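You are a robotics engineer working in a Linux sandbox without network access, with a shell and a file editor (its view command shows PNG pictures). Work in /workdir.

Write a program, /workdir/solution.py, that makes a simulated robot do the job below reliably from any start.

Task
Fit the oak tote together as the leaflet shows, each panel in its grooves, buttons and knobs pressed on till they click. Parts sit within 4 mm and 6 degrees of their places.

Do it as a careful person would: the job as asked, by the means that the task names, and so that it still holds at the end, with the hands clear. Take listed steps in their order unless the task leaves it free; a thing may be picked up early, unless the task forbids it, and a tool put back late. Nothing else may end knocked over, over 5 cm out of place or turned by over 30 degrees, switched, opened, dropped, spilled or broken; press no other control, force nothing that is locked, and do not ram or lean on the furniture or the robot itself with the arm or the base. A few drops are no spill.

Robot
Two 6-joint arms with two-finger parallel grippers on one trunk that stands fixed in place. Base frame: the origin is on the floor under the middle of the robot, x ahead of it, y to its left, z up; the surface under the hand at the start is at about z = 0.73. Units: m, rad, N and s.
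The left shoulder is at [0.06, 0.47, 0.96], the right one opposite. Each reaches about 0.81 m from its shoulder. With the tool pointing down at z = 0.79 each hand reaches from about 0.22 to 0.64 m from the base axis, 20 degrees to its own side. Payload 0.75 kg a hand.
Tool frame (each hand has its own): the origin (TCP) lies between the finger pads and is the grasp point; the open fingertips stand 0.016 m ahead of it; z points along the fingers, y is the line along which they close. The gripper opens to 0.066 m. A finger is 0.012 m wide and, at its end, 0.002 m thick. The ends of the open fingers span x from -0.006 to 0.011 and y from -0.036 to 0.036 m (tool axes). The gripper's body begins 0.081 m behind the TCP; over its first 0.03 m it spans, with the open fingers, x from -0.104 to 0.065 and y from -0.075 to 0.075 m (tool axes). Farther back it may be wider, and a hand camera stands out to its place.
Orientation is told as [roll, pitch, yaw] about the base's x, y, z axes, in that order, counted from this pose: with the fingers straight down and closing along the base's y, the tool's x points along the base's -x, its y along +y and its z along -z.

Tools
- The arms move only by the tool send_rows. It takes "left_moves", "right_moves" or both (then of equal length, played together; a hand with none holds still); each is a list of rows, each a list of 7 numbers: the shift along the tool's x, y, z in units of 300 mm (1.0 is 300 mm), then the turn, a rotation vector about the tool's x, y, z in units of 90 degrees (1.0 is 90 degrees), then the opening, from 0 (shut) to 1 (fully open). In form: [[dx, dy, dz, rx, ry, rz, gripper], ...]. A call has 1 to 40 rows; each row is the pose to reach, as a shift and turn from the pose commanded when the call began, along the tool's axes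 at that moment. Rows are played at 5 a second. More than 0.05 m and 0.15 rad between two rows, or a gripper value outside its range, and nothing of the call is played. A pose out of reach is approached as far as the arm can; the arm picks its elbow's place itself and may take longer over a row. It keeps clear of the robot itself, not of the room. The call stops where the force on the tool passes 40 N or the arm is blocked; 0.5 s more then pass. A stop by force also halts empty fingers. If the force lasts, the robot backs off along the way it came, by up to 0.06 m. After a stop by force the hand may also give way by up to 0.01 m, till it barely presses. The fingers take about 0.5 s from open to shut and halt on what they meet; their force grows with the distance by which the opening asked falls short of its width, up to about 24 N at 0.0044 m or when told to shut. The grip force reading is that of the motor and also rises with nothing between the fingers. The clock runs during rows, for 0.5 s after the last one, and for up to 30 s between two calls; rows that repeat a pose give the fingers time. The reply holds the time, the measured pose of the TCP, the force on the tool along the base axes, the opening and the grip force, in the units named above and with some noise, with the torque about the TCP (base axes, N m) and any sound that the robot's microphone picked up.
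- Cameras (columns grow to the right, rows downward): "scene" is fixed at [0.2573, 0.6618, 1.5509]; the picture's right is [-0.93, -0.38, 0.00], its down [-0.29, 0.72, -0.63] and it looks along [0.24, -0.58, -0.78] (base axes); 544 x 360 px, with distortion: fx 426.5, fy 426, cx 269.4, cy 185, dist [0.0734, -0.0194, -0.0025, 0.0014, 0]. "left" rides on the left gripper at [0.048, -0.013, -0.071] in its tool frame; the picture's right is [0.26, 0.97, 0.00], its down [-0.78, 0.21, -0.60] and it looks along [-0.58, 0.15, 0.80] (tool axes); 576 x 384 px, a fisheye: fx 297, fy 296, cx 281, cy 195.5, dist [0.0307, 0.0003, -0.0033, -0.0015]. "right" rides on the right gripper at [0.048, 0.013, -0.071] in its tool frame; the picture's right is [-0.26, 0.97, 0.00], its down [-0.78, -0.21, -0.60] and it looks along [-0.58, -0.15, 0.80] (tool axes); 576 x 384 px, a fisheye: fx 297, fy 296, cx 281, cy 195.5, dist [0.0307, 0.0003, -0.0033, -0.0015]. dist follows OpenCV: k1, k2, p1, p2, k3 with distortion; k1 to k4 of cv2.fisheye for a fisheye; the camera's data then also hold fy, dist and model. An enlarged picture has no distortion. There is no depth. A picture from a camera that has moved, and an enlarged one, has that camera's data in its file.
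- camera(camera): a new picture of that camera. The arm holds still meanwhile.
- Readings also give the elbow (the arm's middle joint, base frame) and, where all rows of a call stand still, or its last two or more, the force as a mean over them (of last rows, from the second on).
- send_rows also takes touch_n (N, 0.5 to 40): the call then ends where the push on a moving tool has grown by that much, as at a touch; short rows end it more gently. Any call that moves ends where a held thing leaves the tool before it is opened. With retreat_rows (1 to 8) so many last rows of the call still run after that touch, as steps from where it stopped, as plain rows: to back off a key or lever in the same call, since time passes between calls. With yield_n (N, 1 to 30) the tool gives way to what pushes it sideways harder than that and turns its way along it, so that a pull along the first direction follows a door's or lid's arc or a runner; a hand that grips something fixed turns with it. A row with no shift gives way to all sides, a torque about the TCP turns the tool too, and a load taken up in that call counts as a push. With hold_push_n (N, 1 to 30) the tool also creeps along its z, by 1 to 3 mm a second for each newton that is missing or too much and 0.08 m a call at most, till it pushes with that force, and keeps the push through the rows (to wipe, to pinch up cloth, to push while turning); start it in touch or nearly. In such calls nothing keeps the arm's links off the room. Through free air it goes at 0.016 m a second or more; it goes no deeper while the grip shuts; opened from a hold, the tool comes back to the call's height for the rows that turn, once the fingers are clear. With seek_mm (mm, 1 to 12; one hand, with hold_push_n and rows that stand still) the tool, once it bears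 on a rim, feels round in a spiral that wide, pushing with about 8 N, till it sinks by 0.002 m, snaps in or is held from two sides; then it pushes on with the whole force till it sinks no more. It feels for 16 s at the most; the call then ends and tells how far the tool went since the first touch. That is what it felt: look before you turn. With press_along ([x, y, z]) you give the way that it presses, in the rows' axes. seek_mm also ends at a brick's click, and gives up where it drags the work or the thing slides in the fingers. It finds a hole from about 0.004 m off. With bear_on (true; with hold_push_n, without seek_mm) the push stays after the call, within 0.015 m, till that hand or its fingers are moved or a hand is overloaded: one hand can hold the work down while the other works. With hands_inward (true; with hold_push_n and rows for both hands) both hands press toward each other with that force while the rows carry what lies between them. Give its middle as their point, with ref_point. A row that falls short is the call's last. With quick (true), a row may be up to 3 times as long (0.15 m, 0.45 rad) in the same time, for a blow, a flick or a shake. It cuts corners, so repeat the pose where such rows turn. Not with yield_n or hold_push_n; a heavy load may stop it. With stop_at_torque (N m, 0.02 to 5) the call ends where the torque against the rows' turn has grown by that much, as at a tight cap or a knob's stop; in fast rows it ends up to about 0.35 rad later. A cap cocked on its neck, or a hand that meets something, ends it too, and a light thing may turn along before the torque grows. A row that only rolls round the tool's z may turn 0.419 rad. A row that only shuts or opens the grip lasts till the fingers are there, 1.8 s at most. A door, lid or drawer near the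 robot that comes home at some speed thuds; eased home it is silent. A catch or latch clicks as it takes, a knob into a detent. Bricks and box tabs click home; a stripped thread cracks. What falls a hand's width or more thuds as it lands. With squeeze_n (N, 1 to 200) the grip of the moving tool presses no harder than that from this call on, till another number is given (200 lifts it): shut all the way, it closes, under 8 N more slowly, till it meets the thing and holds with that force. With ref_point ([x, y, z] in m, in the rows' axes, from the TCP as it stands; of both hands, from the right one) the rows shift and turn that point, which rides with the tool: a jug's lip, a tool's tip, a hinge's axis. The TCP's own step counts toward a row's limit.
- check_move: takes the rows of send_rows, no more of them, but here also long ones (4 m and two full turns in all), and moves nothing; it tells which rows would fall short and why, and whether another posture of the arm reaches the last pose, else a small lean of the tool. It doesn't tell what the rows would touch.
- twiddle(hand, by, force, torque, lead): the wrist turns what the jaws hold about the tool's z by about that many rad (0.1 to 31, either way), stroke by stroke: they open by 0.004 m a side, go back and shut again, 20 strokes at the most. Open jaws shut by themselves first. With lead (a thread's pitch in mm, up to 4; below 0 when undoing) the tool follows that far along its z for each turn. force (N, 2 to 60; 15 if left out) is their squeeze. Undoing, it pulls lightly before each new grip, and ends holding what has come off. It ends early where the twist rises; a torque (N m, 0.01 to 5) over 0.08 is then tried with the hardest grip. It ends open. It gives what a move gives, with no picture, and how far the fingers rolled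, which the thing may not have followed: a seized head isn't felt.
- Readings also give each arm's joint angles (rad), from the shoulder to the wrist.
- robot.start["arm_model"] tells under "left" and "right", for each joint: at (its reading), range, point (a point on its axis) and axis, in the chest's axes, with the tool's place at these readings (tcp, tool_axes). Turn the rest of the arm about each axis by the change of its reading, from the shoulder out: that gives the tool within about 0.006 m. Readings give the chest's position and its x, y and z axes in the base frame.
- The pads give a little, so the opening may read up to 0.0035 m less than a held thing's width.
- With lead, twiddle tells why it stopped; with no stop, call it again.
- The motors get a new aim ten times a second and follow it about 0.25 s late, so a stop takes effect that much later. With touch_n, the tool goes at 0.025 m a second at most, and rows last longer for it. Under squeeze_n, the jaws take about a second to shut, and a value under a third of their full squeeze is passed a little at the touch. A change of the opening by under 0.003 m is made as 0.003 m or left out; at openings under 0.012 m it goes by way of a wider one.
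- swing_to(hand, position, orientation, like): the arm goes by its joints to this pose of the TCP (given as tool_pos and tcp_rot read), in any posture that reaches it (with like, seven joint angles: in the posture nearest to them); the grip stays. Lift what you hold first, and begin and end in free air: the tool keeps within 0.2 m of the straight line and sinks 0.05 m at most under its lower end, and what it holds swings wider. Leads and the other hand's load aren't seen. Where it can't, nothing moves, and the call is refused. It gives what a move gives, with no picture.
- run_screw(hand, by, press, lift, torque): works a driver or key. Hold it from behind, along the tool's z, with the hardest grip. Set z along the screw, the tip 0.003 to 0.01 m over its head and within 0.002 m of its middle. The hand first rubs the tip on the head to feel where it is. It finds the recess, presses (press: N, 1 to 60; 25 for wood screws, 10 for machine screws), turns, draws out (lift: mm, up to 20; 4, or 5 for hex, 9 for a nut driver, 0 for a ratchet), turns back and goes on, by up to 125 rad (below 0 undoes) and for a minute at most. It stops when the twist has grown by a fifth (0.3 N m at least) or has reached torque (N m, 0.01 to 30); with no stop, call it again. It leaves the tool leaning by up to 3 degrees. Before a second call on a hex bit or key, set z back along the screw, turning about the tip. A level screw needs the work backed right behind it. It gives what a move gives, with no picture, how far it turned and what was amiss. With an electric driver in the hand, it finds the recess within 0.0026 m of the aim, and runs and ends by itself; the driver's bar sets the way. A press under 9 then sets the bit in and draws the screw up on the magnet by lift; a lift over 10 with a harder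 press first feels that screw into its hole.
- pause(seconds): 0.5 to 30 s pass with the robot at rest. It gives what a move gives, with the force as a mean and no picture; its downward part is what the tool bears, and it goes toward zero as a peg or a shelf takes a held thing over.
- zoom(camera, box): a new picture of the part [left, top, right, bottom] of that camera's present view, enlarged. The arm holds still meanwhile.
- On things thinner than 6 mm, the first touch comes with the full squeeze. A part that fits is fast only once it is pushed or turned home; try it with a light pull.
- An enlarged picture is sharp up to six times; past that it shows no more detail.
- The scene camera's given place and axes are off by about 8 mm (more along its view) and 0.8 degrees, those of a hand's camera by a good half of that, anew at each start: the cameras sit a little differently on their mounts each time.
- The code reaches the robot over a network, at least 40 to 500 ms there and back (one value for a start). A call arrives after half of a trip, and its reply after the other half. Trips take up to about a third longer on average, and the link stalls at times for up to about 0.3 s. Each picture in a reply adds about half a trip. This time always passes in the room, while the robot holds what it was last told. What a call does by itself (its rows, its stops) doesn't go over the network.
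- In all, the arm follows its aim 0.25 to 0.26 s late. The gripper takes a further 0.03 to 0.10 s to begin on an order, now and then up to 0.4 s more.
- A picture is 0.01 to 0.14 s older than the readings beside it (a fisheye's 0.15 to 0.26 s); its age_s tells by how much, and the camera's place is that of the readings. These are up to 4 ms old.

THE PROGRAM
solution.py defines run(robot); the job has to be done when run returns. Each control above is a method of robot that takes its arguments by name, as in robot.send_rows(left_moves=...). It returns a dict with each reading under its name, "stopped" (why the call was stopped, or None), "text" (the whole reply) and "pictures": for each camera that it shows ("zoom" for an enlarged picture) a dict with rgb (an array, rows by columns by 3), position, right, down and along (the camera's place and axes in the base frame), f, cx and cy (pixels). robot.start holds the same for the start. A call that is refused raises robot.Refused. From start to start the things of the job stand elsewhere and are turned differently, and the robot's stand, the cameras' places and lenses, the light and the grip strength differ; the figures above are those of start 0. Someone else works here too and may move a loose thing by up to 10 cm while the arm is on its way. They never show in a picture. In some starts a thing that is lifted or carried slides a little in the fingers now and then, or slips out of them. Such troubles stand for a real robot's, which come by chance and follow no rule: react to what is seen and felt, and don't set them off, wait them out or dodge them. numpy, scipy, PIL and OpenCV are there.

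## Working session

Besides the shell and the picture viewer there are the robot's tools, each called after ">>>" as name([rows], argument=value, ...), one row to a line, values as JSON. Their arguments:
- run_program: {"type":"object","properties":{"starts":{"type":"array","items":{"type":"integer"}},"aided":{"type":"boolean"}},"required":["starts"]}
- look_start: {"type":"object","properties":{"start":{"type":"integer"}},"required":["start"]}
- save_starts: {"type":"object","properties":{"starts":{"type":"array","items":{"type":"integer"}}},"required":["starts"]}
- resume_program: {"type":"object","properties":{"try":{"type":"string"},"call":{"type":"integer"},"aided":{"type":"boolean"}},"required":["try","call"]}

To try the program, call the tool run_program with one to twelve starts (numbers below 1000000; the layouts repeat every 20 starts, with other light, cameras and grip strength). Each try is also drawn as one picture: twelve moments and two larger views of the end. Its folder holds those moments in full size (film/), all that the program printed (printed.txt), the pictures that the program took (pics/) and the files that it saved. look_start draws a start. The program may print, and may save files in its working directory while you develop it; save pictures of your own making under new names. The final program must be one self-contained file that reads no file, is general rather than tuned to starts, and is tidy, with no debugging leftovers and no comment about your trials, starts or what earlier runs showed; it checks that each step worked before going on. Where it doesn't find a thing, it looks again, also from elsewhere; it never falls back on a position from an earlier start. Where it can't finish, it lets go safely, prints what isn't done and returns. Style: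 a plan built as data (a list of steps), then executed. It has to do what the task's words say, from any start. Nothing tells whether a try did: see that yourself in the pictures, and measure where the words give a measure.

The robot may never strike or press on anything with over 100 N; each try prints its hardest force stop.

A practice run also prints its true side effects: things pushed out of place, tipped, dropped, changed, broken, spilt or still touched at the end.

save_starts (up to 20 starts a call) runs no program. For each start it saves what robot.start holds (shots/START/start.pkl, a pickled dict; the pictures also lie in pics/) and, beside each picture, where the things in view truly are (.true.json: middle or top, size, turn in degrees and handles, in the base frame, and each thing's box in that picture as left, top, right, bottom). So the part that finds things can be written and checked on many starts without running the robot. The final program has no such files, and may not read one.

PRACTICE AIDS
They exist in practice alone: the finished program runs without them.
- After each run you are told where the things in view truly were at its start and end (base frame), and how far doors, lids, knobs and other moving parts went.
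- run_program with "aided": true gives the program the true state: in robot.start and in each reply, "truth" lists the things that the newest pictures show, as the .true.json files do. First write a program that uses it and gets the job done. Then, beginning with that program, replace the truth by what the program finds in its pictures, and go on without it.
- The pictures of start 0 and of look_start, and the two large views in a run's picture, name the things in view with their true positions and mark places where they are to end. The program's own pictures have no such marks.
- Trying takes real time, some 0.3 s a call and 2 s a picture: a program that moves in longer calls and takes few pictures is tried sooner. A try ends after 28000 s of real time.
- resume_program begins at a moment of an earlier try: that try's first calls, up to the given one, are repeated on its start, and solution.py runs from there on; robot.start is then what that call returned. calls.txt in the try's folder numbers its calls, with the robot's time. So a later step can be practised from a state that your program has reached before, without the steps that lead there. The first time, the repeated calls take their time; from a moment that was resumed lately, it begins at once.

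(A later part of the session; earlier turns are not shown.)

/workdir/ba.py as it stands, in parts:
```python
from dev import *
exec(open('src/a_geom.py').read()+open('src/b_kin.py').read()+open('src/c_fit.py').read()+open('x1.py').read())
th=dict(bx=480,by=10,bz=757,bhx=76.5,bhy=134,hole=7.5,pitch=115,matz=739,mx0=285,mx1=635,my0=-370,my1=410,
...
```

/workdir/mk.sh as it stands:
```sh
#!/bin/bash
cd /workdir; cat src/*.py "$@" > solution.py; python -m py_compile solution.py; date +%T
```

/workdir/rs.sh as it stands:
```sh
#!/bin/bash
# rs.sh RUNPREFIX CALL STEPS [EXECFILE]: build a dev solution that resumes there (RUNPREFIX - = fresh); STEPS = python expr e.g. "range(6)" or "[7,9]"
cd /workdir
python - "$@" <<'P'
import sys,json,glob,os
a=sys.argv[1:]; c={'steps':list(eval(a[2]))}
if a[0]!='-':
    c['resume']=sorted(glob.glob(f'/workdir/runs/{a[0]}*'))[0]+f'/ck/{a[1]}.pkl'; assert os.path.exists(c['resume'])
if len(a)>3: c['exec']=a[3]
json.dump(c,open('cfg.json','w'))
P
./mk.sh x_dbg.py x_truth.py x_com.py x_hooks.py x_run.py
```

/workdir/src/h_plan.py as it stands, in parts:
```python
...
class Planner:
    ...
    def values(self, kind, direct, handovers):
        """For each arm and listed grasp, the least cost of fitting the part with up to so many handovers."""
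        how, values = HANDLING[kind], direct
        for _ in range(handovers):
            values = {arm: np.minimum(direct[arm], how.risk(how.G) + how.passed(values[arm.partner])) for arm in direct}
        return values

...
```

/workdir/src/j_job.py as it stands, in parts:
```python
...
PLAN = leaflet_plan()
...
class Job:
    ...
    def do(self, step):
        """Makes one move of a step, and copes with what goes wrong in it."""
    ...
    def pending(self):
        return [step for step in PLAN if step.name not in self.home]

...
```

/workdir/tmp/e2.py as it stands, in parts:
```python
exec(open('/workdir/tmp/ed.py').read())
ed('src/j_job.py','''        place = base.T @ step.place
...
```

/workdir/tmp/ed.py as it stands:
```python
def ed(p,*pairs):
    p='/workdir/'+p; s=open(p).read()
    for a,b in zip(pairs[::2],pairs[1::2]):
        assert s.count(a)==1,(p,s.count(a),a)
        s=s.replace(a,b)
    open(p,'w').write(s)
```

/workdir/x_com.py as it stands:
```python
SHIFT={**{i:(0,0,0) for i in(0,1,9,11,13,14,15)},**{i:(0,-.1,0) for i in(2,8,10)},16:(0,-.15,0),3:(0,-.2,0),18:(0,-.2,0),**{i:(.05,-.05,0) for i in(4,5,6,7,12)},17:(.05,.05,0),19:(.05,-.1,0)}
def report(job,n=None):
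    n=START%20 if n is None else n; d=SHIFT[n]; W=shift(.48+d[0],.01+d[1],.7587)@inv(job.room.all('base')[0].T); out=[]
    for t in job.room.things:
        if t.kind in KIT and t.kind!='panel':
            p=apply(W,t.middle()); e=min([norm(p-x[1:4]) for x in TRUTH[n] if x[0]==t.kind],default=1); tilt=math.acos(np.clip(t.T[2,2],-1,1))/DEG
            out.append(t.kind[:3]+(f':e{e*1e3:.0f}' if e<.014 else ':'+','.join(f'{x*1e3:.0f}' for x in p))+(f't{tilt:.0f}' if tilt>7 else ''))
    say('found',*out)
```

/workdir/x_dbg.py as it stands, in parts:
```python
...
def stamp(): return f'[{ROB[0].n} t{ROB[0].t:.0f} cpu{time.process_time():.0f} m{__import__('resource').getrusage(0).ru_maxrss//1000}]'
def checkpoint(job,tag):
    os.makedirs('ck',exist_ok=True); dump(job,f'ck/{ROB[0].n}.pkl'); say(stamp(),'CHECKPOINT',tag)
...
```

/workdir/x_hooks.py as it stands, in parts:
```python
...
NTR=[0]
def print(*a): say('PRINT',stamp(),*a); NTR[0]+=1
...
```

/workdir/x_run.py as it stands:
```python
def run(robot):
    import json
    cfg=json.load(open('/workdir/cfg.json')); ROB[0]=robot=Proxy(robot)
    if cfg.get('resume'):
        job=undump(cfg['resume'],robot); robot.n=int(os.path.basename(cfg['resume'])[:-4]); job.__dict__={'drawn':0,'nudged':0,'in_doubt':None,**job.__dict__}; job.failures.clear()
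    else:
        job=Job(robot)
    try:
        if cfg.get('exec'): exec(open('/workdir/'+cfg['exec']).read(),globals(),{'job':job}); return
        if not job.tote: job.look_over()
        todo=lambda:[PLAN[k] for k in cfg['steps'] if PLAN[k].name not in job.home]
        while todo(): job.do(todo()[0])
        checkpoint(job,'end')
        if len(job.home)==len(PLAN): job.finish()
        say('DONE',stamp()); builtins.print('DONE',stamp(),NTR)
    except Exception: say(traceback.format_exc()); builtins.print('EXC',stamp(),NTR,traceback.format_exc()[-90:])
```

```bash
cd /workdir; grep -v CHECKP runs/054_start211/out.txt | cut -c1-150 | head -24
```

```text
STEP 13 far right button [739 t0 cpu1 m95]
[748 t1585 cpu3 m145] searched {'button': 1} found [('button', array([ 551., -157.,  753.]), 1)]
[754 t1603 cpu6 m145] sight button [-0.   0.4 -5.2] 178deg tilt 176 0.58 v[1, 2, 3]
[761 t1626 cpu15 m145] sight button [ 0.7 -0.4 -0.5] 3deg tilt 33 0.73 v[4, 5, 6]
[761 t1626 cpu16 m145] pick left button [639. 329. 737.] p[ 0.  0. 12.] az0 t50   room 0.24
  see v7 [-0.3 -0.1  0.5  0.   0.4 -0.1] 0.73/17
  shut [-0.1  1.7 -2.1  0.2  0.1  0. ] F[6.2, -1.4, 1.0] gap 50.8
  hold v8 own  [-0.7 -0.1 -0.   0.  -0.1 -0.1] 0.75/12 0.74/12 gap 30.6
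[771 t1642 cpu17 m145] set down left at [301.  25. 745.]  lean
  hold v9 own  [ 0.1  0.  -0.1  0.1  0.3 -0. ] 0.78/13 0.77/13 gap 30.6
  let go at [303.5  23.4 745.3] [19.7 -8.5] F[-2.9, 4.1, 5.9] gap 30.6
[787 t1682 cpu20 m145] sight button [ 0.8  5.3 -0.5] 113deg tilt 2 0.61 v[10, 11, 12]
[787 t1682 cpu20 m145] pick right button [304.  27. 739.] p[ 0.  0. 12.] az75 t10   room 0.34
  see v13 [-0.3 -0.5  1.6 -0.8  0.2  0.3] 0.83/19
  shut [-0.1  1.8 -0.   0.3  0.   0.1] F[1.0, 1.8, 1.5] gap 49.8
  hold v14 own  [-0.7  0.1 -0.2 -0.1 -0.2 -0.2] 0.77/13 0.80/14 gap 30.4
[797 t1698 cpu21 m145] fit right p[ 1.  1. 12.] az60 t10 drop 0 room 0.27
  hold v0 both  [-0.2 -0.1  0.3 -0.1  0.1 -0.1] 0.67/17 0.68/18 gap 30.4
  look v[15, 16] miss [-1.4 -7.8 41.4] rot [-1.   0.7 -0.2] sc [45 52 88] tote [0.8 1.9 0.9] F[-9.4, -5.2, -1.5] gap 30.4
  look v[17, 18] miss [-0.4 -2.9  7.1] rot [ 0.1  0.5 -0.3] sc [46 52 83] tote [-0.3  0.9  0.7] F[-4.9, -2.8, 1.3] gap 30.4
  edged 3 [0.4 0.2 3.9] [ 0.4  0.2  3.9 -0.4 -0.1 -0.1] F[-6.6, -4.3, -3.6] gap 30.4
  plunged 2 [-1.2 -0.7 -6.2] F[-9.1, -7.6, 0.6] gap 30.4
  look v[19, 20] miss [-0.3 -0.1 -6.1] rot [-1.1  1.   0.2] sc [46 53 80] tote [ 0.  -0.1  0.6] F[-9.1, -7.6, 0.6] gap 30.4
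   !! call 817 None ['heard: snap']
```

```bash
cd /workdir; cat > x_e7.py <<'E'
n=0
while PLAN[15].name not in job.home and n<30 and sum(job.failures.values())<5: job.do(job.pending()[0]); n+=1
checkpoint(job,'end'); builtins.print('DONE',stamp(),NTR,PLAN[15].name in job.home)
E
./rs.sh 052_start211 739 "[13]" x_e7.py
```

```text
19:05:13
```

>>> resume_program(try="052_start211", call=739)

```text
start 211: the program ran to its end; ended at 2031 s after 205 calls; force stops 0; side effects: none; picture: runs/055_start211/film.png
truly, at the start (base frame, m): corner post middle [0.308, 0.007, 0.787], turned -101.0 degrees; corner post middle [0.431, 0.19, 0.787], turned -3.0 degrees; corner post middle [0.595, 0.07, 0.787], turned -124.0 degrees; corner post middle [0.38, 0.423, 0.778], turned -122.0 degrees; tall post middle [0.52, 0.225, 0.835], turned -90.0 degrees; tall post middle [0.52, 0.291, 0.835], turned -90.0 degrees; ply panel middle [0.335, -0.23, 0.778], turned -90.0 degrees; ply panel middle [0.381, -0.23, 0.778], turned -90.0 degrees; ply panel middle [0.427, -0.23, 0.778], turned -90.0 degrees; ply panel middle [0.473, -0.23, 0.778], turned -90.0 degrees; ply panel middle [0.519, -0.23, 0.778], turned -90.0 degrees; ply panel middle [0.565, -0.23, 0.778], turned -90.0 degrees; carrying bar middle [0.255, -0.174, 0.743], turned 87.0 degrees; red button middle [0.462, 0.427, 0.739], turned -177.0 degrees; red button middle [0.646, 0.331, 0.746], turned -142.0 degrees; red button middle [0.341, 0.155, 0.748], turned 84.0 degrees
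truly, at the end (base frame, m): corner post middle [0.538, 0.126, 0.791], turned -178.0 degrees; corner post middle [0.538, -0.106, 0.791], turned 91.0 degrees; corner post middle [0.422, -0.106, 0.791], turned -3.0 degrees; tall post middle [0.422, 0.01, 0.835], turned -90.0 degrees; tall post middle [0.538, 0.01, 0.835], turned -92.0 degrees; ply panel middle [0.48, -0.107, 0.794], turned 0.0 degrees; ply panel middle [0.422, -0.049, 0.794], turned 91.0 degrees; ply panel middle [0.48, 0.126, 0.794], turned -1.0 degrees; ply panel middle [0.538, 0.069, 0.794], turned -90.0 degrees; ply panel middle [0.538, -0.049, 0.794], turned -90.0 degrees; carrying bar middle [0.255, -0.174, 0.743], turned 87.0 degrees; red button middle [0.538, 0.126, 0.84], turned -84.0 degrees; red button middle [0.538, -0.106, 0.84], turned 156.0 degrees; red button middle [0.422, -0.106, 0.84], turned -43.0 degrees; walnut knob middle [0.348, -0.147, 0.752], turned -49.0 degrees; walnut knob middle [0.352, -0.386, 0.752], turned 89.0 degrees
DONE [944 t2030 cpu75 m150] [0] True
```

```bash
cd /workdir; grep -v "CHECKP\|^  " runs/055_start211/out.txt | cut -c1-140 | sed -n 9,40p; ./mk.sh; cp solution.py bak/solution_plain_056.py; cp -r src bak/src_c14b; sed -n 1,40p solution.py; awk 'length>125' solution.py | wc -l; python -m pyflakes solution.py 2>&1 | head
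```

```text
[795 t1694 cpu21 m148] fit right p[ 0.  1. 11.] az61 t10 drop 0 room 0.27
[816 t1727 cpu24 m148] measure [ 0.6 -0.8  0.9 -0.  -0.2 -0.2] 0.67/19 v[21, 22] clicked
STEP 14 near left button [816 t1727 cpu24 m148]
[822 t1746 cpu29 m148] sight button [ 1.9 -1.6 -5.7] 168deg tilt 169 0.58 v[23, 24, 25]
[822 t1746 cpu30 m148] pick right button [ 550. -157.  757.] p[0. 0. 8.] az-90 t160  ^ room 0.25
[829 t1763 cpu32 m148] hand over from right p[ 0.  0. 12.] az0 t20 at [295.  92. 994.]
[844 t1805 cpu37 m148] fit left p[-1. -1. 13.] az61 t21 drop 0 room 0.48
[867 t1850 cpu40 m148] measure [-0.9  0.4  1.   0.2 -0.5 -0. ] 0.67/19 v[38, 39] clicked
STEP 15 near right button [867 t1850 cpu40 m148]
[867 t1850 cpu51 m148] NUDGE left button [656. 123. 740.] from [672. 151. 748.] by [-10. -17.   0.] p[668. 154. 756.] az-45 t50 expect [651.
[884 t1900 cpu55 m150] searched {'button': 1} found [('button', array([654., 120., 738.]), 177)]
[890 t1920 cpu60 m150] sight button [-0.1  0.2  0.5] 3deg tilt 179 0.60 v[40, 41, 42]
[890 t1920 cpu64 m150] pick left button [654. 120. 748.] p[0. 0. 8.] az30 t150 [  0. -18.] ^ LOWERED room 0.00
[902 t1948 cpu69 m150] hand over from left p[ 0.  0. 12.] az-75 t20 at [306. 104. 994.]
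[917 t1986 cpu71 m150] fit right p[-0.  0. 12.] az-60 t20 drop 0 room 0.42
[944 t2030 cpu75 m150] measure [-1.  -1.5  0.9 -0.   1.7  0.1] 0.57/15 v[55, 56] clicked
19:10:30
"""Fits the oak tote together with two soft-jointed arms.

The hand cameras calibrate the arms on the base board and find the parts by their edges. PLAN lists the parts in the
leaflet's order. Job.do picks each one up, passes it on or sets it down where that eases the reach, steers it into its
hole, grooves or pin by sight, presses buttons and knobs till they click, and measures the result before going on.
"""
import itertools
import math
from collections import Counter

import cv2
import numpy as np
from scipy import ndimage
from scipy.linalg import block_diag
from scipy.sparse.csgraph import dijkstra
from scipy.spatial import ConvexHull, KDTree
from scipy.spatial.distance import cdist
from scipy.spatial.transform import Rotation

# --------------------------------------------------------------------------------------
# Poses (4 x 4 matrices, metres) and cameras
# --------------------------------------------------------------------------------------
EX, EY, EZ = np.eye(3)
MM = 0.001
DEG = math.pi / 180
TOOL_DOWN = np.diag([-1.0, 1.0, -1.0])


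def unit(v):
    v = np.asarray(v, float)
    return v / (np.linalg.norm(v, axis=-1, keepdims=True) + 1e-12)


def norm(v):
    return float(np.linalg.norm(v))


def first(pair):
    return pair[0]

0
python3.13: No module named pyflakes
```

```bash
cd /workdir; python - <<'E'
exec(open('/workdir/tmp/ed.py').read())
ed('src/a_geom.py','''and measures the result before going on.
"""''','''and measures the result before going on.
A part that was moved or has slipped out is searched for anew, and nudged clear if no hand can take it where it lies.
"""''')
E
./mk.sh; cp solution.py bak/solution_plain_056.py; rm -r bak/src_c14b; cp -r src bak/src_c14b; grep -n "open(\|pickle\|truth\|TODO\|start [0-9]" solution.py
```

```text
19:10:40
```

>>> run_program(starts=[220,221,222,223,224,225,226,227,228,229])

```text
start 220: the program ran to its end; ended at 2089 s after 1010 calls; force stops 0; side effects: none; picture: runs/056_start220/film.png
truly, at the start (base frame, m): corner post middle [0.591, 0.397, 0.787], turned -169.0 degrees; corner post middle [0.593, 0.229, 0.787], turned 108.0 degrees; corner post middle [0.356, 0.16, 0.787], turned -177.0 degrees; corner post middle [0.533, 0.177, 0.787], turned -68.0 degrees; tall post middle [0.52, 0.225, 0.835], turned -90.0 degrees; tall post middle [0.52, 0.291, 0.835], turned -90.0 degrees; ply panel middle [0.335, -0.23, 0.778], turned -90.0 degrees; ply panel middle [0.381, -0.23, 0.778], turned -90.0 degrees; ply panel middle [0.427, -0.23, 0.778], turned -90.0 degrees; ply panel middle [0.473, -0.23, 0.778], turned -90.0 degrees; ply panel middle [0.519, -0.23, 0.778], turned -90.0 degrees; ply panel middle [0.565, -0.23, 0.778], turned -90.0 degrees; carrying bar middle [0.307, -0.034, 0.749], turned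 59.0 degrees; red button middle [0.274, 0.323, 0.746], turned -153.0 degrees; red button middle [0.379, 0.342, 0.748], turned -111.0 degrees; red button middle [0.651, 0.258, 0.744], turned 71.0 degrees
truly, at the end (base frame, m): corner post middle [0.421, 0.126, 0.791], turned -90.0 degrees; corner post middle [0.421, -0.106, 0.791], turned 0.0 degrees; corner post middle [0.537, -0.106, 0.791], turned 91.0 degrees; corner post middle [0.538, 0.126, 0.791], turned -180.0 degrees; tall post middle [0.422, 0.01, 0.835], turned -91.0 degrees; tall post middle [0.537, 0.01, 0.835], turned -90.0 degrees; ply panel middle [0.422, 0.069, 0.794], turned -90.0 degrees; ply panel middle [0.537, -0.049, 0.794], turned -90.0 degrees; ply panel middle [0.538, 0.068, 0.794], turned -90.0 degrees; ply panel middle [0.48, 0.126, 0.794], turned -1.0 degrees; ply panel middle [0.479, -0.107, 0.794], turned 0.0 degrees; ply panel middle [0.421, -0.049, 0.794], turned -90.0 degrees; carrying bar middle [0.479, 0.01, 0.909], turned 0.0 degrees; red button middle [0.421, -0.106, 0.84], turned 8.0 degrees; red button middle [0.538, 0.126, 0.84], turned -101.0 degrees; red button middle [0.421, 0.126, 0.84], turned 117.0 degrees
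The tote is fitted together.

start 221: the program ran to its end; ended at 2234 s after 1016 calls; force stops 0; side effects: none; picture: runs/056_start221/film.png
truly, at the start (base frame, m): corner post middle [0.571, 0.217, 0.787], turned -99.0 degrees; corner post middle [0.44, 0.457, 0.754], turned 147.0 degrees; corner post middle [0.629, 0.241, 0.787], turned -39.0 degrees; corner post middle [0.271, 0.362, 0.778], turned -55.0 degrees; tall post middle [0.52, 0.225, 0.835], turned -90.0 degrees; tall post middle [0.52, 0.291, 0.835], turned -90.0 degrees; ply panel middle [0.335, -0.23, 0.778], turned -90.0 degrees; ply panel middle [0.381, -0.23, 0.778], turned -90.0 degrees; ply panel middle [0.427, -0.23, 0.778], turned -90.0 degrees; ply panel middle [0.473, -0.23, 0.778], turned -90.0 degrees; ply panel middle [0.519, -0.23, 0.778], turned -90.0 degrees; ply panel middle [0.565, -0.23, 0.778], turned -90.0 degrees; carrying bar middle [0.342, -0.07, 0.749], turned 112.0 degrees; red button middle [0.409, 0.186, 0.748], turned -28.0 degrees; red button middle [0.303, 0.288, 0.748], turned 88.0 degrees; red button middle [0.605, 0.359, 0.748], turned 87.0 degrees
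truly, at the end (base frame, m): corner post middle [0.538, 0.126, 0.791], turned -178.0 degrees; corner post middle [0.538, -0.106, 0.791], turned 90.0 degrees; corner post middle [0.422, 0.126, 0.791], turned -90.0 degrees; corner post middle [0.422, -0.106, 0.791], turned 0.0 degrees; tall post middle [0.422, 0.01, 0.835], turned -90.0 degrees; tall post middle [0.538, 0.01, 0.835], turned -92.0 degrees; ply panel middle [0.479, -0.107, 0.794], turned 0.0 degrees; ply panel middle [0.479, 0.126, 0.794], turned 179.0 degrees; ply panel middle [0.538, 0.068, 0.794], turned -90.0 degrees; ply panel middle [0.422, 0.069, 0.794], turned -90.0 degrees; ply panel middle [0.421, -0.048, 0.794], turned -90.0 degrees; ply panel middle [0.537, -0.048, 0.794], turned -90.0 degrees; carrying bar middle [0.479, 0.01, 0.909], turned -180.0 degrees; red button middle [0.538, -0.106, 0.84], turned -75.0 degrees; red button middle [0.422, 0.126, 0.84], turned 131.0 degrees; red button middle [0.422, -0.106, 0.84], turned 73.0 degrees
far left button: the button is not where it was seen
The tote is fitted together.

start 222: the program ran to its end; ended at 1701 s after 946 calls; force stops 0; side effects: none; picture: runs/056_start222/film.png
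truly, at the start (base frame, m): corner post middle [0.307, -0.138, 0.787], turned -28.0 degrees; corner post middle [0.296, 0.326, 0.778], turned 145.0 degrees; corner post middle [0.495, 0.357, 0.752], turned 83.0 degrees; corner post middle [0.306, -0.029, 0.787], turned -6.0 degrees; tall post middle [0.52, 0.125, 0.835], turned -90.0 degrees; tall post middle [0.52, 0.191, 0.835], turned -90.0 degrees; ply panel middle [0.335, -0.33, 0.778], turned -90.0 degrees; ply panel middle [0.381, -0.33, 0.778], turned -90.0 degrees; ply panel middle [0.427, -0.33, 0.778], turned -90.0 degrees; ply panel middle [0.473, -0.33, 0.778], turned -90.0 degrees; ply panel middle [0.519, -0.33, 0.778], turned -90.0 degrees; ply panel middle [0.565, -0.33, 0.778], turned -90.0 degrees; carrying bar middle [0.289, -0.303, 0.749], turned -92.0 degrees; red button middle [0.303, 0.134, 0.748], turned 31.0 degrees; red button middle [0.545, 0.078, 0.748], turned -7.0 degrees; red button middle [0.353, 0.307, 0.748], turned -178.0 degrees
truly, at the end (base frame, m): corner post middle [0.538, -0.206, 0.791], turned 90.0 degrees; corner post middle [0.538, 0.025, 0.791], turned 180.0 degrees; corner post middle [0.422, -0.206, 0.791], turned 0.0 degrees; corner post middle [0.422, 0.026, 0.791], turned -90.0 degrees; tall post middle [0.422, -0.09, 0.835], turned -90.0 degrees; tall post middle [0.538, -0.09, 0.835], turned -89.0 degrees; ply panel middle [0.538, -0.149, 0.794], turned -90.0 degrees; ply panel middle [0.479, -0.207, 0.794], turned 0.0 degrees; ply panel middle [0.481, 0.026, 0.794], turned -1.0 degrees; ply panel middle [0.538, -0.033, 0.794], turned -90.0 degrees; ply panel middle [0.421, -0.148, 0.794], turned 90.0 degrees; ply panel middle [0.422, -0.032, 0.794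], turned -90.0 degrees; carrying bar middle [0.479, -0.09, 0.909], turned 180.0 degrees; red button middle [0.422, -0.206, 0.84], turned 129.0 degrees; red button middle [0.538, 0.025, 0.84], turned 24.0 degrees; red button middle [0.422, 0.026, 0.84], turned -162.0 degrees
The tote is fitted together.

start 223: the program ran to its end; ended at 1956 s after 875 calls; force stops 0; side effects: none; picture: runs/056_start223/film.png
truly, at the start (base frame, m): corner post middle [0.366, -0.27, 0.787], turned -29.0 degrees; corner post middle [0.347, -0.05, 0.752], turned -16.0 degrees; corner post middle [0.606, -0.094, 0.787], turned -8.0 degrees; corner post middle [0.545, 0.186, 0.787], turned -72.0 degrees; tall post middle [0.52, 0.025, 0.835], turned -90.0 degrees; tall post middle [0.52, 0.091, 0.835], turned -90.0 degrees; ply panel middle [0.335, -0.43, 0.778], turned -90.0 degrees; ply panel middle [0.381, -0.43, 0.778], turned -90.0 degrees; ply panel middle [0.427, -0.43, 0.778], turned -90.0 degrees; ply panel middle [0.473, -0.43, 0.778], turned -90.0 degrees; ply panel middle [0.519, -0.43, 0.778], turned -90.0 degrees; ply panel middle [0.565, -0.43, 0.778], turned -90.0 degrees; carrying bar middle [0.255, -0.076, 0.743], turned -89.0 degrees; red button middle [0.285, 0.14, 0.748], turned -174.0 degrees; red button middle [0.605, 0.072, 0.748], turned 90.0 degrees; red button middle [0.463, 0.218, 0.745], turned 152.0 degrees
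truly, at the end (base frame, m): corner post middle [0.538, -0.074, 0.791], turned 179.0 degrees; corner post middle [0.421, -0.306, 0.791], turned -2.0 degrees; corner post middle [0.537, -0.306, 0.791], turned 90.0 degrees; corner post middle [0.421, -0.074, 0.791], turned -90.0 degrees; tall post middle [0.537, -0.19, 0.835], turned -90.0 degrees; tall post middle [0.421, -0.19, 0.835], turned -90.0 degrees; ply panel middle [0.421, -0.132, 0.794], turned 90.0 degrees; ply panel middle [0.479, -0.074, 0.794], turned 180.0 degrees; ply panel middle [0.479, -0.307, 0.794], turned 0.0 degrees; ply panel middle [0.421, -0.248, 0.794], turned -90.0 degrees; ply panel middle [0.538, -0.131, 0.794], turned -90.0 degrees; ply panel middle [0.537, -0.249, 0.794], turned 90.0 degrees; carrying bar middle [0.479, -0.19, 0.909], turned -180.0 degrees; red button middle [0.537, -0.306, 0.84], turned -130.0 degrees; red button middle [0.421, -0.306, 0.84], turned -149.0 degrees; red button middle [0.538, -0.074, 0.84], turned -1.0 degrees
The tote is fitted together.

start 224: the program ran to its end; ended at 1992 s after 1057 calls; force stops 0; side effects: none; picture: runs/056_start224/film.png
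truly, at the start (base frame, m): corner post middle [0.317, 0.307, 0.778], turned 13.0 degrees; corner post middle [0.501, 0.375, 0.778], turned -146.0 degrees; corner post middle [0.361, 0.107, 0.787], turned -21.0 degrees; corner post middle [0.32, 0.185, 0.778], turned -156.0 degrees; tall post middle [0.57, 0.175, 0.835], turned -90.0 degrees; tall post middle [0.57, 0.241, 0.835], turned -90.0 degrees; ply panel middle [0.385, -0.28, 0.778], turned -90.0 degrees; ply panel middle [0.431, -0.28, 0.778], turned -90.0 degrees; ply panel middle [0.477, -0.28, 0.778], turned -90.0 degrees; ply panel middle [0.523, -0.28, 0.778], turned -90.0 degrees; ply panel middle [0.569, -0.28, 0.778], turned -90.0 degrees; ply panel middle [0.615, -0.28, 0.778], turned -90.0 degrees; carrying bar middle [0.363, -0.087, 0.749], turned -72.0 degrees; red button middle [0.638, 0.379, 0.739], turned 179.0 degrees; red button middle [0.64, 0.148, 0.748], turned 150.0 degrees; red button middle [0.664, 0.228, 0.748], turned -21.0 degrees
truly, at the end (base frame, m): corner post middle [0.472, -0.156, 0.791], turned 0.0 degrees; corner post middle [0.588, 0.076, 0.791], turned 180.0 degrees; corner post middle [0.588, -0.157, 0.791], turned 90.0 degrees; corner post middle [0.472, 0.076, 0.791], turned -89.0 degrees; tall post middle [0.588, -0.04, 0.835], turned 90.0 degrees; tall post middle [0.472, -0.04, 0.835], turned -91.0 degrees; ply panel middle [0.53, 0.076, 0.794], turned 0.0 degrees; ply panel middle [0.472, 0.018, 0.794], turned -90.0 degrees; ply panel middle [0.471, -0.099, 0.794], turned 90.0 degrees; ply panel middle [0.588, 0.018, 0.794], turned 90.0 degrees; ply panel middle [0.588, -0.098, 0.794], turned -90.0 degrees; ply panel middle [0.529, -0.157, 0.794],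 turned 180.0 degrees; carrying bar middle [0.529, -0.04, 0.909], turned 0.0 degrees; red button middle [0.588, -0.157, 0.84], turned 158.0 degrees; red button middle [0.472, 0.076, 0.84], turned 72.0 degrees; red button middle [0.472, -0.156, 0.84], turned -1.0 degrees
The tote is fitted together.

start 225: the program ran to its end; ended at 2140 s after 1035 calls; force stops 0; side effects: none; picture: runs/056_start225/film.png
truly, at the start (base frame, m): corner post middle [0.589, 0.283, 0.787], turned 93.0 degrees; corner post middle [0.565, 0.34, 0.787], turned -167.0 degrees; corner post middle [0.517, 0.345, 0.787], turned -104.0 degrees; corner post middle [0.314, 0.216, 0.778], turned 100.0 degrees; tall post middle [0.57, 0.175, 0.835], turned -90.0 degrees; tall post middle [0.57, 0.241, 0.835], turned -90.0 degrees; ply panel middle [0.385, -0.28, 0.778], turned -90.0 degrees; ply panel middle [0.431, -0.28, 0.778], turned -90.0 degrees; ply panel middle [0.477, -0.28, 0.778], turned -90.0 degrees; ply panel middle [0.523, -0.28, 0.778], turned -90.0 degrees; ply panel middle [0.569, -0.28, 0.778], turned -90.0 degrees; ply panel middle [0.615, -0.28, 0.778], turned -90.0 degrees; carrying bar middle [0.371, -0.023, 0.749], turned 39.0 degrees; red button middle [0.318, 0.313, 0.744], turned -145.0 degrees; red button middle [0.44, 0.377, 0.739], turned -118.0 degrees; red button middle [0.346, 0.379, 0.739], turned -165.0 degrees
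truly, at the end (base frame, m): corner post middle [0.588, -0.156, 0.791], turned 89.0 degrees; corner post middle [0.472, -0.156, 0.791], turned 0.0 degrees; corner post middle [0.472, 0.076, 0.791], turned -91.0 degrees; corner post middle [0.588, 0.076, 0.791], turned -179.0 degrees; tall post middle [0.588, -0.04, 0.835], turned 90.0 degrees; tall post middle [0.472, -0.04, 0.835], turned -90.0 degrees; ply panel middle [0.472, -0.099, 0.794], turned 90.0 degrees; ply panel middle [0.472, 0.019, 0.794], turned -90.0 degrees; ply panel middle [0.588, 0.018, 0.794], turned -90.0 degrees; ply panel middle [0.588, -0.098, 0.794], turned -90.0 degrees; ply panel middle [0.53, 0.076, 0.794], turned 0.0 degrees; ply panel middle [0.529, -0.156, 0.794], turned -180.0 degrees; carrying bar middle [0.529, -0.04, 0.909], turned 0.0 degrees; red button middle [0.588, 0.076, 0.84], turned 3.0 degrees; red button middle [0.472, 0.076, 0.84], turned 34.0 degrees; red button middle [0.472, -0.156, 0.84], turned -107.0 degrees
right end panel: the near right post does not show in its place
The tote is fitted together.

start 226: the program ran to its end; ended at 2259 s after 982 calls; force stops 0; side effects: none; picture: runs/056_start226/film.png
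truly, at the start (base frame, m): corner post middle [0.311, -0.111, 0.778], turned -104.0 degrees; corner post middle [0.373, 0.067, 0.787], turned -168.0 degrees; corner post middle [0.459, 0.304, 0.787], turned 41.0 degrees; corner post middle [0.584, 0.341, 0.787], turned -34.0 degrees; tall post middle [0.57, 0.175, 0.835], turned -90.0 degrees; tall post middle [0.57, 0.241, 0.835], turned -90.0 degrees; ply panel middle [0.385, -0.28, 0.778], turned -90.0 degrees; ply panel middle [0.431, -0.28, 0.778], turned -90.0 degrees; ply panel middle [0.477, -0.28, 0.778], turned -90.0 degrees; ply panel middle [0.523, -0.28, 0.778], turned -90.0 degrees; ply panel middle [0.569, -0.28, 0.778], turned -90.0 degrees; ply panel middle [0.615, -0.28, 0.778], turned -90.0 degrees; carrying bar middle [0.385, -0.04, 0.749], turned -88.0 degrees; red button middle [0.322, 0.217, 0.745], turned 171.0 degrees; red button middle [0.664, 0.317, 0.748], turned 105.0 degrees; red button middle [0.344, 0.152, 0.748], turned -141.0 degrees
truly, at the end (base frame, m): corner post middle [0.587, -0.156, 0.791], turned 91.0 degrees; corner post middle [0.587, 0.076, 0.791], turned -180.0 degrees; corner post middle [0.471, 0.076, 0.791], turned -89.0 degrees; corner post middle [0.471, -0.156, 0.791], turned 0.0 degrees; tall post middle [0.472, -0.04, 0.835], turned -90.0 degrees; tall post middle [0.587, -0.04, 0.835], turned 90.0 degrees; ply panel middle [0.587, -0.098, 0.794], turned 90.0 degrees; ply panel middle [0.587, 0.018, 0.794], turned -90.0 degrees; ply panel middle [0.472, 0.018, 0.794], turned -90.0 degrees; ply panel middle [0.471, -0.099, 0.794], turned 90.0 degrees; ply panel middle [0.529, 0.076, 0.794], turned 0.0 degrees; ply panel middle [0.529, -0.157, 0.794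], turned -180.0 degrees; carrying bar middle [0.529, -0.04, 0.909], turned 179.0 degrees; red button middle [0.587, 0.076, 0.84], turned -21.0 degrees; red button middle [0.471, -0.156, 0.84], turned 32.0 degrees; red button middle [0.587, -0.156, 0.84], turned -128.0 degrees
The tote is fitted together.

start 227: the program ran to its end; ended at 2126 s after 1008 calls; force stops 0; side effects: none; picture: runs/056_start227/film.png
truly, at the start (base frame, m): corner post middle [0.532, 0.294, 0.787], turned -128.0 degrees; corner post middle [0.422, 0.287, 0.787], turned 95.0 degrees; corner post middle [0.744, 0.261, 0.743], turned 96.0 degrees; corner post middle [0.389, 0.122, 0.787], turned -98.0 degrees; tall post middle [0.57, 0.175, 0.835], turned -90.0 degrees; tall post middle [0.57, 0.241, 0.835], turned -90.0 degrees; ply panel middle [0.385, -0.28, 0.778], turned -90.0 degrees; ply panel middle [0.431, -0.28, 0.778], turned -90.0 degrees; ply panel middle [0.477, -0.28, 0.778], turned -90.0 degrees; ply panel middle [0.523, -0.28, 0.778], turned -90.0 degrees; ply panel middle [0.569, -0.28, 0.778], turned -90.0 degrees; ply panel middle [0.615, -0.28, 0.778], turned -90.0 degrees; carrying bar middle [0.37, -0.026, 0.749], turned 63.0 degrees; red button middle [0.441, 0.127, 0.748], turned 103.0 degrees; red button middle [0.4, 0.38, 0.739], turned 64.0 degrees; red button middle [0.625, 0.153, 0.748], turned 157.0 degrees
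truly, at the end (base frame, m): corner post middle [0.472, 0.076, 0.791], turned -90.0 degrees; corner post middle [0.588, 0.076, 0.791], turned -178.0 degrees; corner post middle [0.588, -0.156, 0.791], turned 90.0 degrees; corner post middle [0.472, -0.156, 0.791], turned 0.0 degrees; tall post middle [0.588, -0.04, 0.835], turned 90.0 degrees; tall post middle [0.472, -0.04, 0.835], turned -89.0 degrees; ply panel middle [0.588, 0.018, 0.794], turned 90.0 degrees; ply panel middle [0.472, 0.019, 0.794], turned -90.0 degrees; ply panel middle [0.588, -0.098, 0.794], turned -90.0 degrees; ply panel middle [0.529, 0.076, 0.794], turned -1.0 degrees; ply panel middle [0.472, -0.098, 0.794], turned -90.0 degrees; ply panel middle [0.529, -0.156, 0.794], turned -180.0 degrees; carrying bar middle [0.53, -0.04, 0.909], turned 0.0 degrees; red button middle [0.588, 0.076, 0.84], turned 164.0 degrees; red button middle [0.472, -0.156, 0.84], turned 5.0 degrees; red button middle [0.472, 0.076, 0.84], turned 66.0 degrees
The tote is fitted together.

start 228: the program ran to its end; ended at 1982 s after 1003 calls; force stops 0; side effects: none; picture: runs/056_start228/film.png
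truly, at the start (base frame, m): corner post middle [0.629, 0.278, 0.787], turned -23.0 degrees; corner post middle [0.31, 0.328, 0.778], turned -103.0 degrees; corner post middle [0.324, 0.024, 0.787], turned -139.0 degrees; corner post middle [0.607, -0.048, 0.787], turned 32.0 degrees; tall post middle [0.52, 0.125, 0.835], turned -90.0 degrees; tall post middle [0.52, 0.191, 0.835], turned -90.0 degrees; ply panel middle [0.335, -0.33, 0.778], turned -90.0 degrees; ply panel middle [0.381, -0.33, 0.778], turned -90.0 degrees; ply panel middle [0.427, -0.33, 0.778], turned -90.0 degrees; ply panel middle [0.473, -0.33, 0.778], turned -90.0 degrees; ply panel middle [0.519, -0.33, 0.778], turned -90.0 degrees; ply panel middle [0.565, -0.33, 0.778], turned -90.0 degrees; carrying bar middle [0.344, -0.152, 0.749], turned 70.0 degrees; red button middle [0.623, 0.202, 0.748], turned 133.0 degrees; red button middle [0.415, 0.077, 0.748], turned 177.0 degrees; red button middle [0.618, 0.056, 0.748], turned -110.0 degrees
truly, at the end (base frame, m): corner post middle [0.422, -0.206, 0.791], turned 0.0 degrees; corner post middle [0.538, 0.026, 0.791], turned -179.0 degrees; corner post middle [0.422, 0.026, 0.791], turned -90.0 degrees; corner post middle [0.538, -0.206, 0.791], turned 91.0 degrees; tall post middle [0.422, -0.09, 0.835], turned -90.0 degrees; tall post middle [0.538, -0.09, 0.835], turned -89.0 degrees; ply panel middle [0.538, -0.149, 0.794], turned 90.0 degrees; ply panel middle [0.538, -0.032, 0.794], turned -90.0 degrees; ply panel middle [0.421, -0.032, 0.794], turned -90.0 degrees; ply panel middle [0.422, -0.149, 0.794], turned 90.0 degrees; ply panel middle [0.479, 0.026, 0.794], turned 0.0 degrees; carrying bar middle [0.48, -0.09,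 0.909], turned -180.0 degrees; red button middle [0.538, 0.026, 0.84], turned 118.0 degrees; red button middle [0.538, -0.206, 0.84], turned -83.0 degrees; red button middle [0.422, -0.206, 0.84], turned -117.0 degrees; walnut knob middle [0.422, -0.09, 0.932], turned -146.0 degrees
The tote is fitted together.

start 229: the program ran to its end; ended at 2186 s after 1005 calls; force stops 0; side effects: none; picture: runs/056_start229/film.png
truly, at the start (base frame, m): corner post middle [0.572, 0.402, 0.787], turned -74.0 degrees; corner post middle [0.637, 0.265, 0.787], turned 155.0 degrees; corner post middle [0.294, 0.423, 0.778], turned -4.0 degrees; corner post middle [0.58, 0.29, 0.787], turned -45.0 degrees; tall post middle [0.52, 0.225, 0.835], turned -90.0 degrees; tall post middle [0.52, 0.291, 0.835], turned -90.0 degrees; ply panel middle [0.335, -0.23, 0.778], turned -90.0 degrees; ply panel middle [0.381, -0.23, 0.778], turned -90.0 degrees; ply panel middle [0.427, -0.23, 0.778], turned -90.0 degrees; ply panel middle [0.473, -0.23, 0.778], turned -90.0 degrees; ply panel middle [0.519, -0.23, 0.778], turned -90.0 degrees; ply panel middle [0.565, -0.23, 0.778], turned -90.0 degrees; carrying bar middle [0.349, -0.08, 0.749], turned 80.0 degrees; red button middle [0.288, 0.336, 0.748], turned -148.0 degrees; red button middle [0.476, 0.364, 0.748], turned 139.0 degrees; red button middle [0.309, 0.12, 0.748], turned 169.0 degrees
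truly, at the end (base frame, m): corner post middle [0.422, -0.107, 0.791], turned 0.0 degrees; corner post middle [0.538, -0.107, 0.791], turned 91.0 degrees; corner post middle [0.538, 0.126, 0.791], turned -179.0 degrees; corner post middle [0.422, 0.126, 0.791], turned -90.0 degrees; tall post middle [0.422, 0.009, 0.835], turned -90.0 degrees; tall post middle [0.538, 0.01, 0.835], turned -90.0 degrees; ply panel middle [0.422, 0.068, 0.794], turned -90.0 degrees; ply panel middle [0.422, -0.049, 0.794], turned 90.0 degrees; ply panel middle [0.538, 0.068, 0.794], turned -90.0 degrees; ply panel middle [0.48, -0.107, 0.794], turned 0.0 degrees; ply panel middle [0.48, 0.126, 0.794], turned 0.0 degrees; ply panel middle [0.538, -0.049, 0.794], turned -90.0 degrees; carrying bar middle [0.479, 0.01, 0.909], turned 0.0 degrees; red button middle [0.422, 0.126, 0.84], turned -12.0 degrees; red button middle [0.422, -0.107, 0.84], turned -146.0 degrees; red button middle [0.538, -0.107, 0.84], turned 110.0 degrees
The tote is fitted together.
```

```bash
cd /workdir && cmp solution.py bak/solution_plain_056.py && echo same && ls runs | tail -15 && ls runs/056_start220 runs/056_start220/film | head -50; wc solution.py
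```

```text
same
052_start206
052_start211
052_start215
054_start211
055_start211
056_start220
056_start221
056_start222
056_start223
056_start224
056_start225
056_start226
056_start227
056_start228
056_start229
runs/056_start220:
calls.txt
film
film.png
pics
printed.txt
solution.py

runs/056_start220/film:
00_0s.png
01_61s.png
02_112s.png
03_214s.png
04_345s.png
05_494s.png
06_760s.png
07_996s.png
08_1225s.png
09_1508s.png
10_1767s.png
11_2089s.png
  2813  18786 148422 solution.py
```

View /workdir/runs/056_start220/film.png

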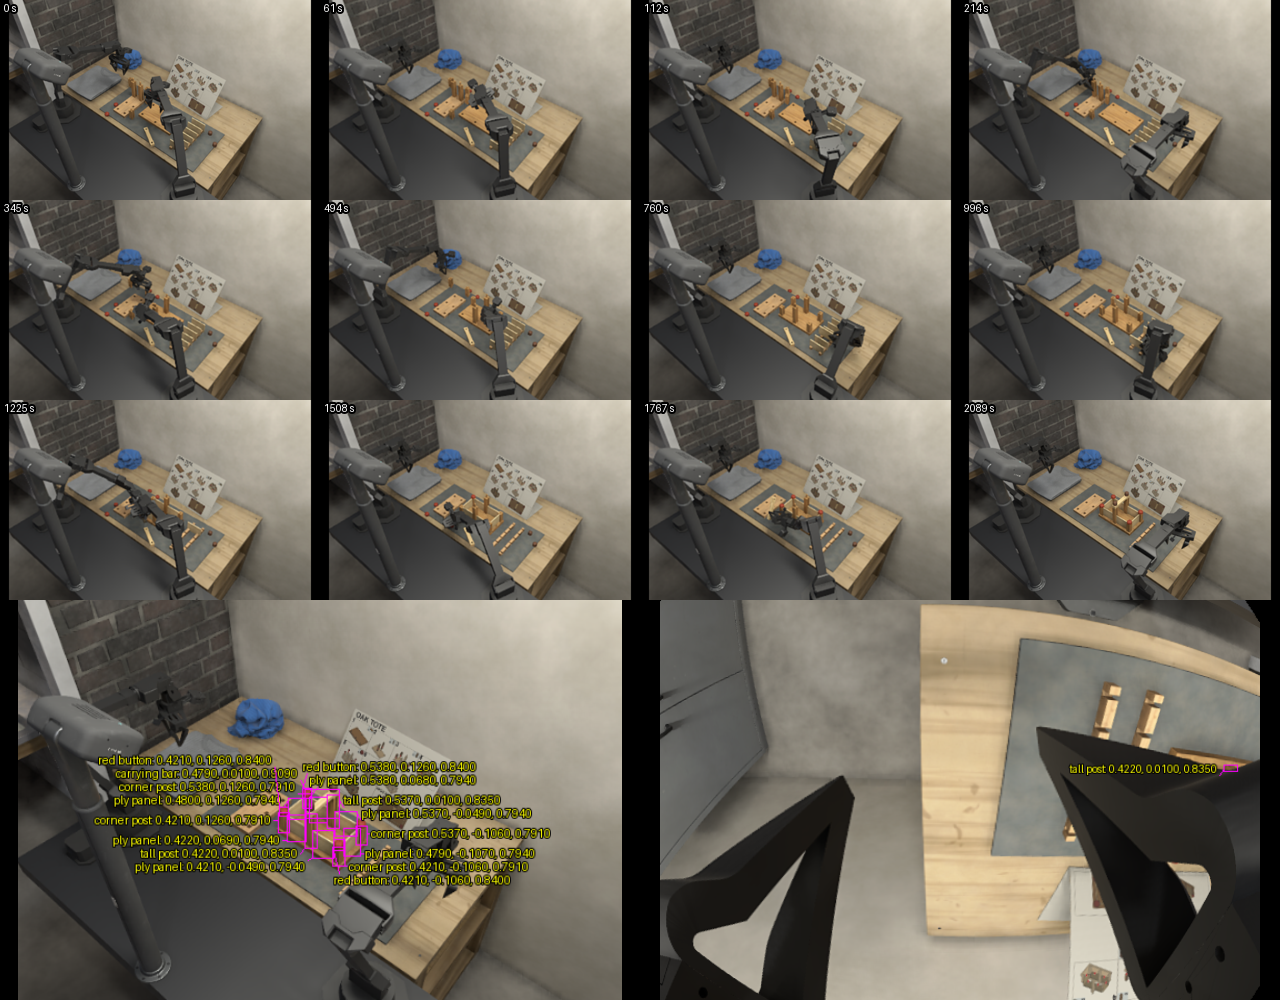

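```bash
cd /workdir && for s in 220 221 222 223 224 225 226 227 228 229; do ls runs/056_start$s/pics | grep png | tail -4 | tr '\n' ' '; echo; done; python3 -c "
from PIL import Image
im=Image.open('runs/056_start220/film/11_2089s.png'); print(im.size)"; tail -5 runs/056_start220/printed.txt; tail -8 runs/056_start220/calls.txt | cut -c1-200
```

```text
975_zoom.png 978_zoom.png 997_zoom.png 998_zoom.png 
968_zoom.png 981_zoom.png 982_zoom.png 985_zoom.png 
966_zoom.png 979_zoom.png 980_zoom.png 985_zoom.png 
915_zoom.png 919_zoom.png 933_zoom.png 935_zoom.png 
988_zoom.png 989_zoom.png 991_zoom.png 992_zoom.png 
984_zoom.png 985_zoom.png 988_zoom.png 989_zoom.png 
989_zoom.png 994_zoom.png 997_zoom.png 998_zoom.png 
978_zoom.png 995_zoom.png 996_zoom.png 998_zoom.png 
990_zoom.png 992_zoom.png 994_zoom.png 996_zoom.png 
992_zoom.png 994_zoom.png 996_zoom.png 998_zoom.png 
(640, 400)
The tote is fitted together.
1003 2067.1 s send_rows
1004 2069.9 s send_rows
1005 2071.4 s send_rows
1006 2071.7 s zoom
1007 2077.4 s send_rows
1008 2082.6 s send_rows
1009 2082.9 s zoom
1010 2088.7 s send_rows
```

```bash
cd /workdir && cat > /tmp/endsheet.py <<'E'
import sys,glob,os,re,json
from PIL import Image, ImageDraw
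run=sys.argv[1]; starts=sys.argv[2:]
ims=[]
for s in starts:
    d=f'runs/{run}_start{s}'
    fs=sorted(glob.glob(d+'/pics/*.png'),key=lambda p:int(os.path.basename(p).split('_')[0]))
    print(s,[os.path.basename(f) for f in fs[-3:]], Image.open(fs[-1]).size)
    im=Image.open(fs[-1]).convert('RGB'); im.thumbnail((400,400))
    ImageDraw.Draw(im).text((4,4),s,fill=(255,255,0))
    ims.append(im)
W=max(i.width for i in ims);H=max(i.height for i in ims)
cols=4; rows=(len(ims)+cols-1)//cols
o=Image.new('RGB',(W*cols,H*rows))
for k,i in enumerate(ims): o.paste(i,((k%cols)*W,(k//cols)*H))
o.save(f'/tmp/end_{run}.png')
E
python3 /tmp/endsheet.py 056 220 221 222 223 224 225 226 227 228 229
```

```text
220 ['1049_zoom.png', '1069_zoom.png', '1072_zoom.png'] (576, 576)
221 ['1061_zoom.png', '1078_zoom.png', '1079_zoom.png'] (576, 576)
222 ['985_zoom.png', '1003_zoom.png', '1005_zoom.png'] (576, 576)
223 ['919_zoom.png', '933_zoom.png', '935_zoom.png'] (576, 576)
224 ['1096_zoom.png', '1115_zoom.png', '1117_zoom.png'] (576, 576)
225 ['1079_zoom.png', '1095_zoom.png', '1096_zoom.png'] (576, 576)
226 ['1026_zoom.png', '1044_zoom.png', '1045_zoom.png'] (576, 576)
227 ['1045_zoom.png', '1068_zoom.png', '1070_zoom.png'] (576, 576)
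228 ['1048_zoom.png', '1061_zoom.png', '1062_zoom.png'] (576, 576)
229 ['1043_zoom.png', '1065_zoom.png', '1066_zoom.png'] (576, 576)
```

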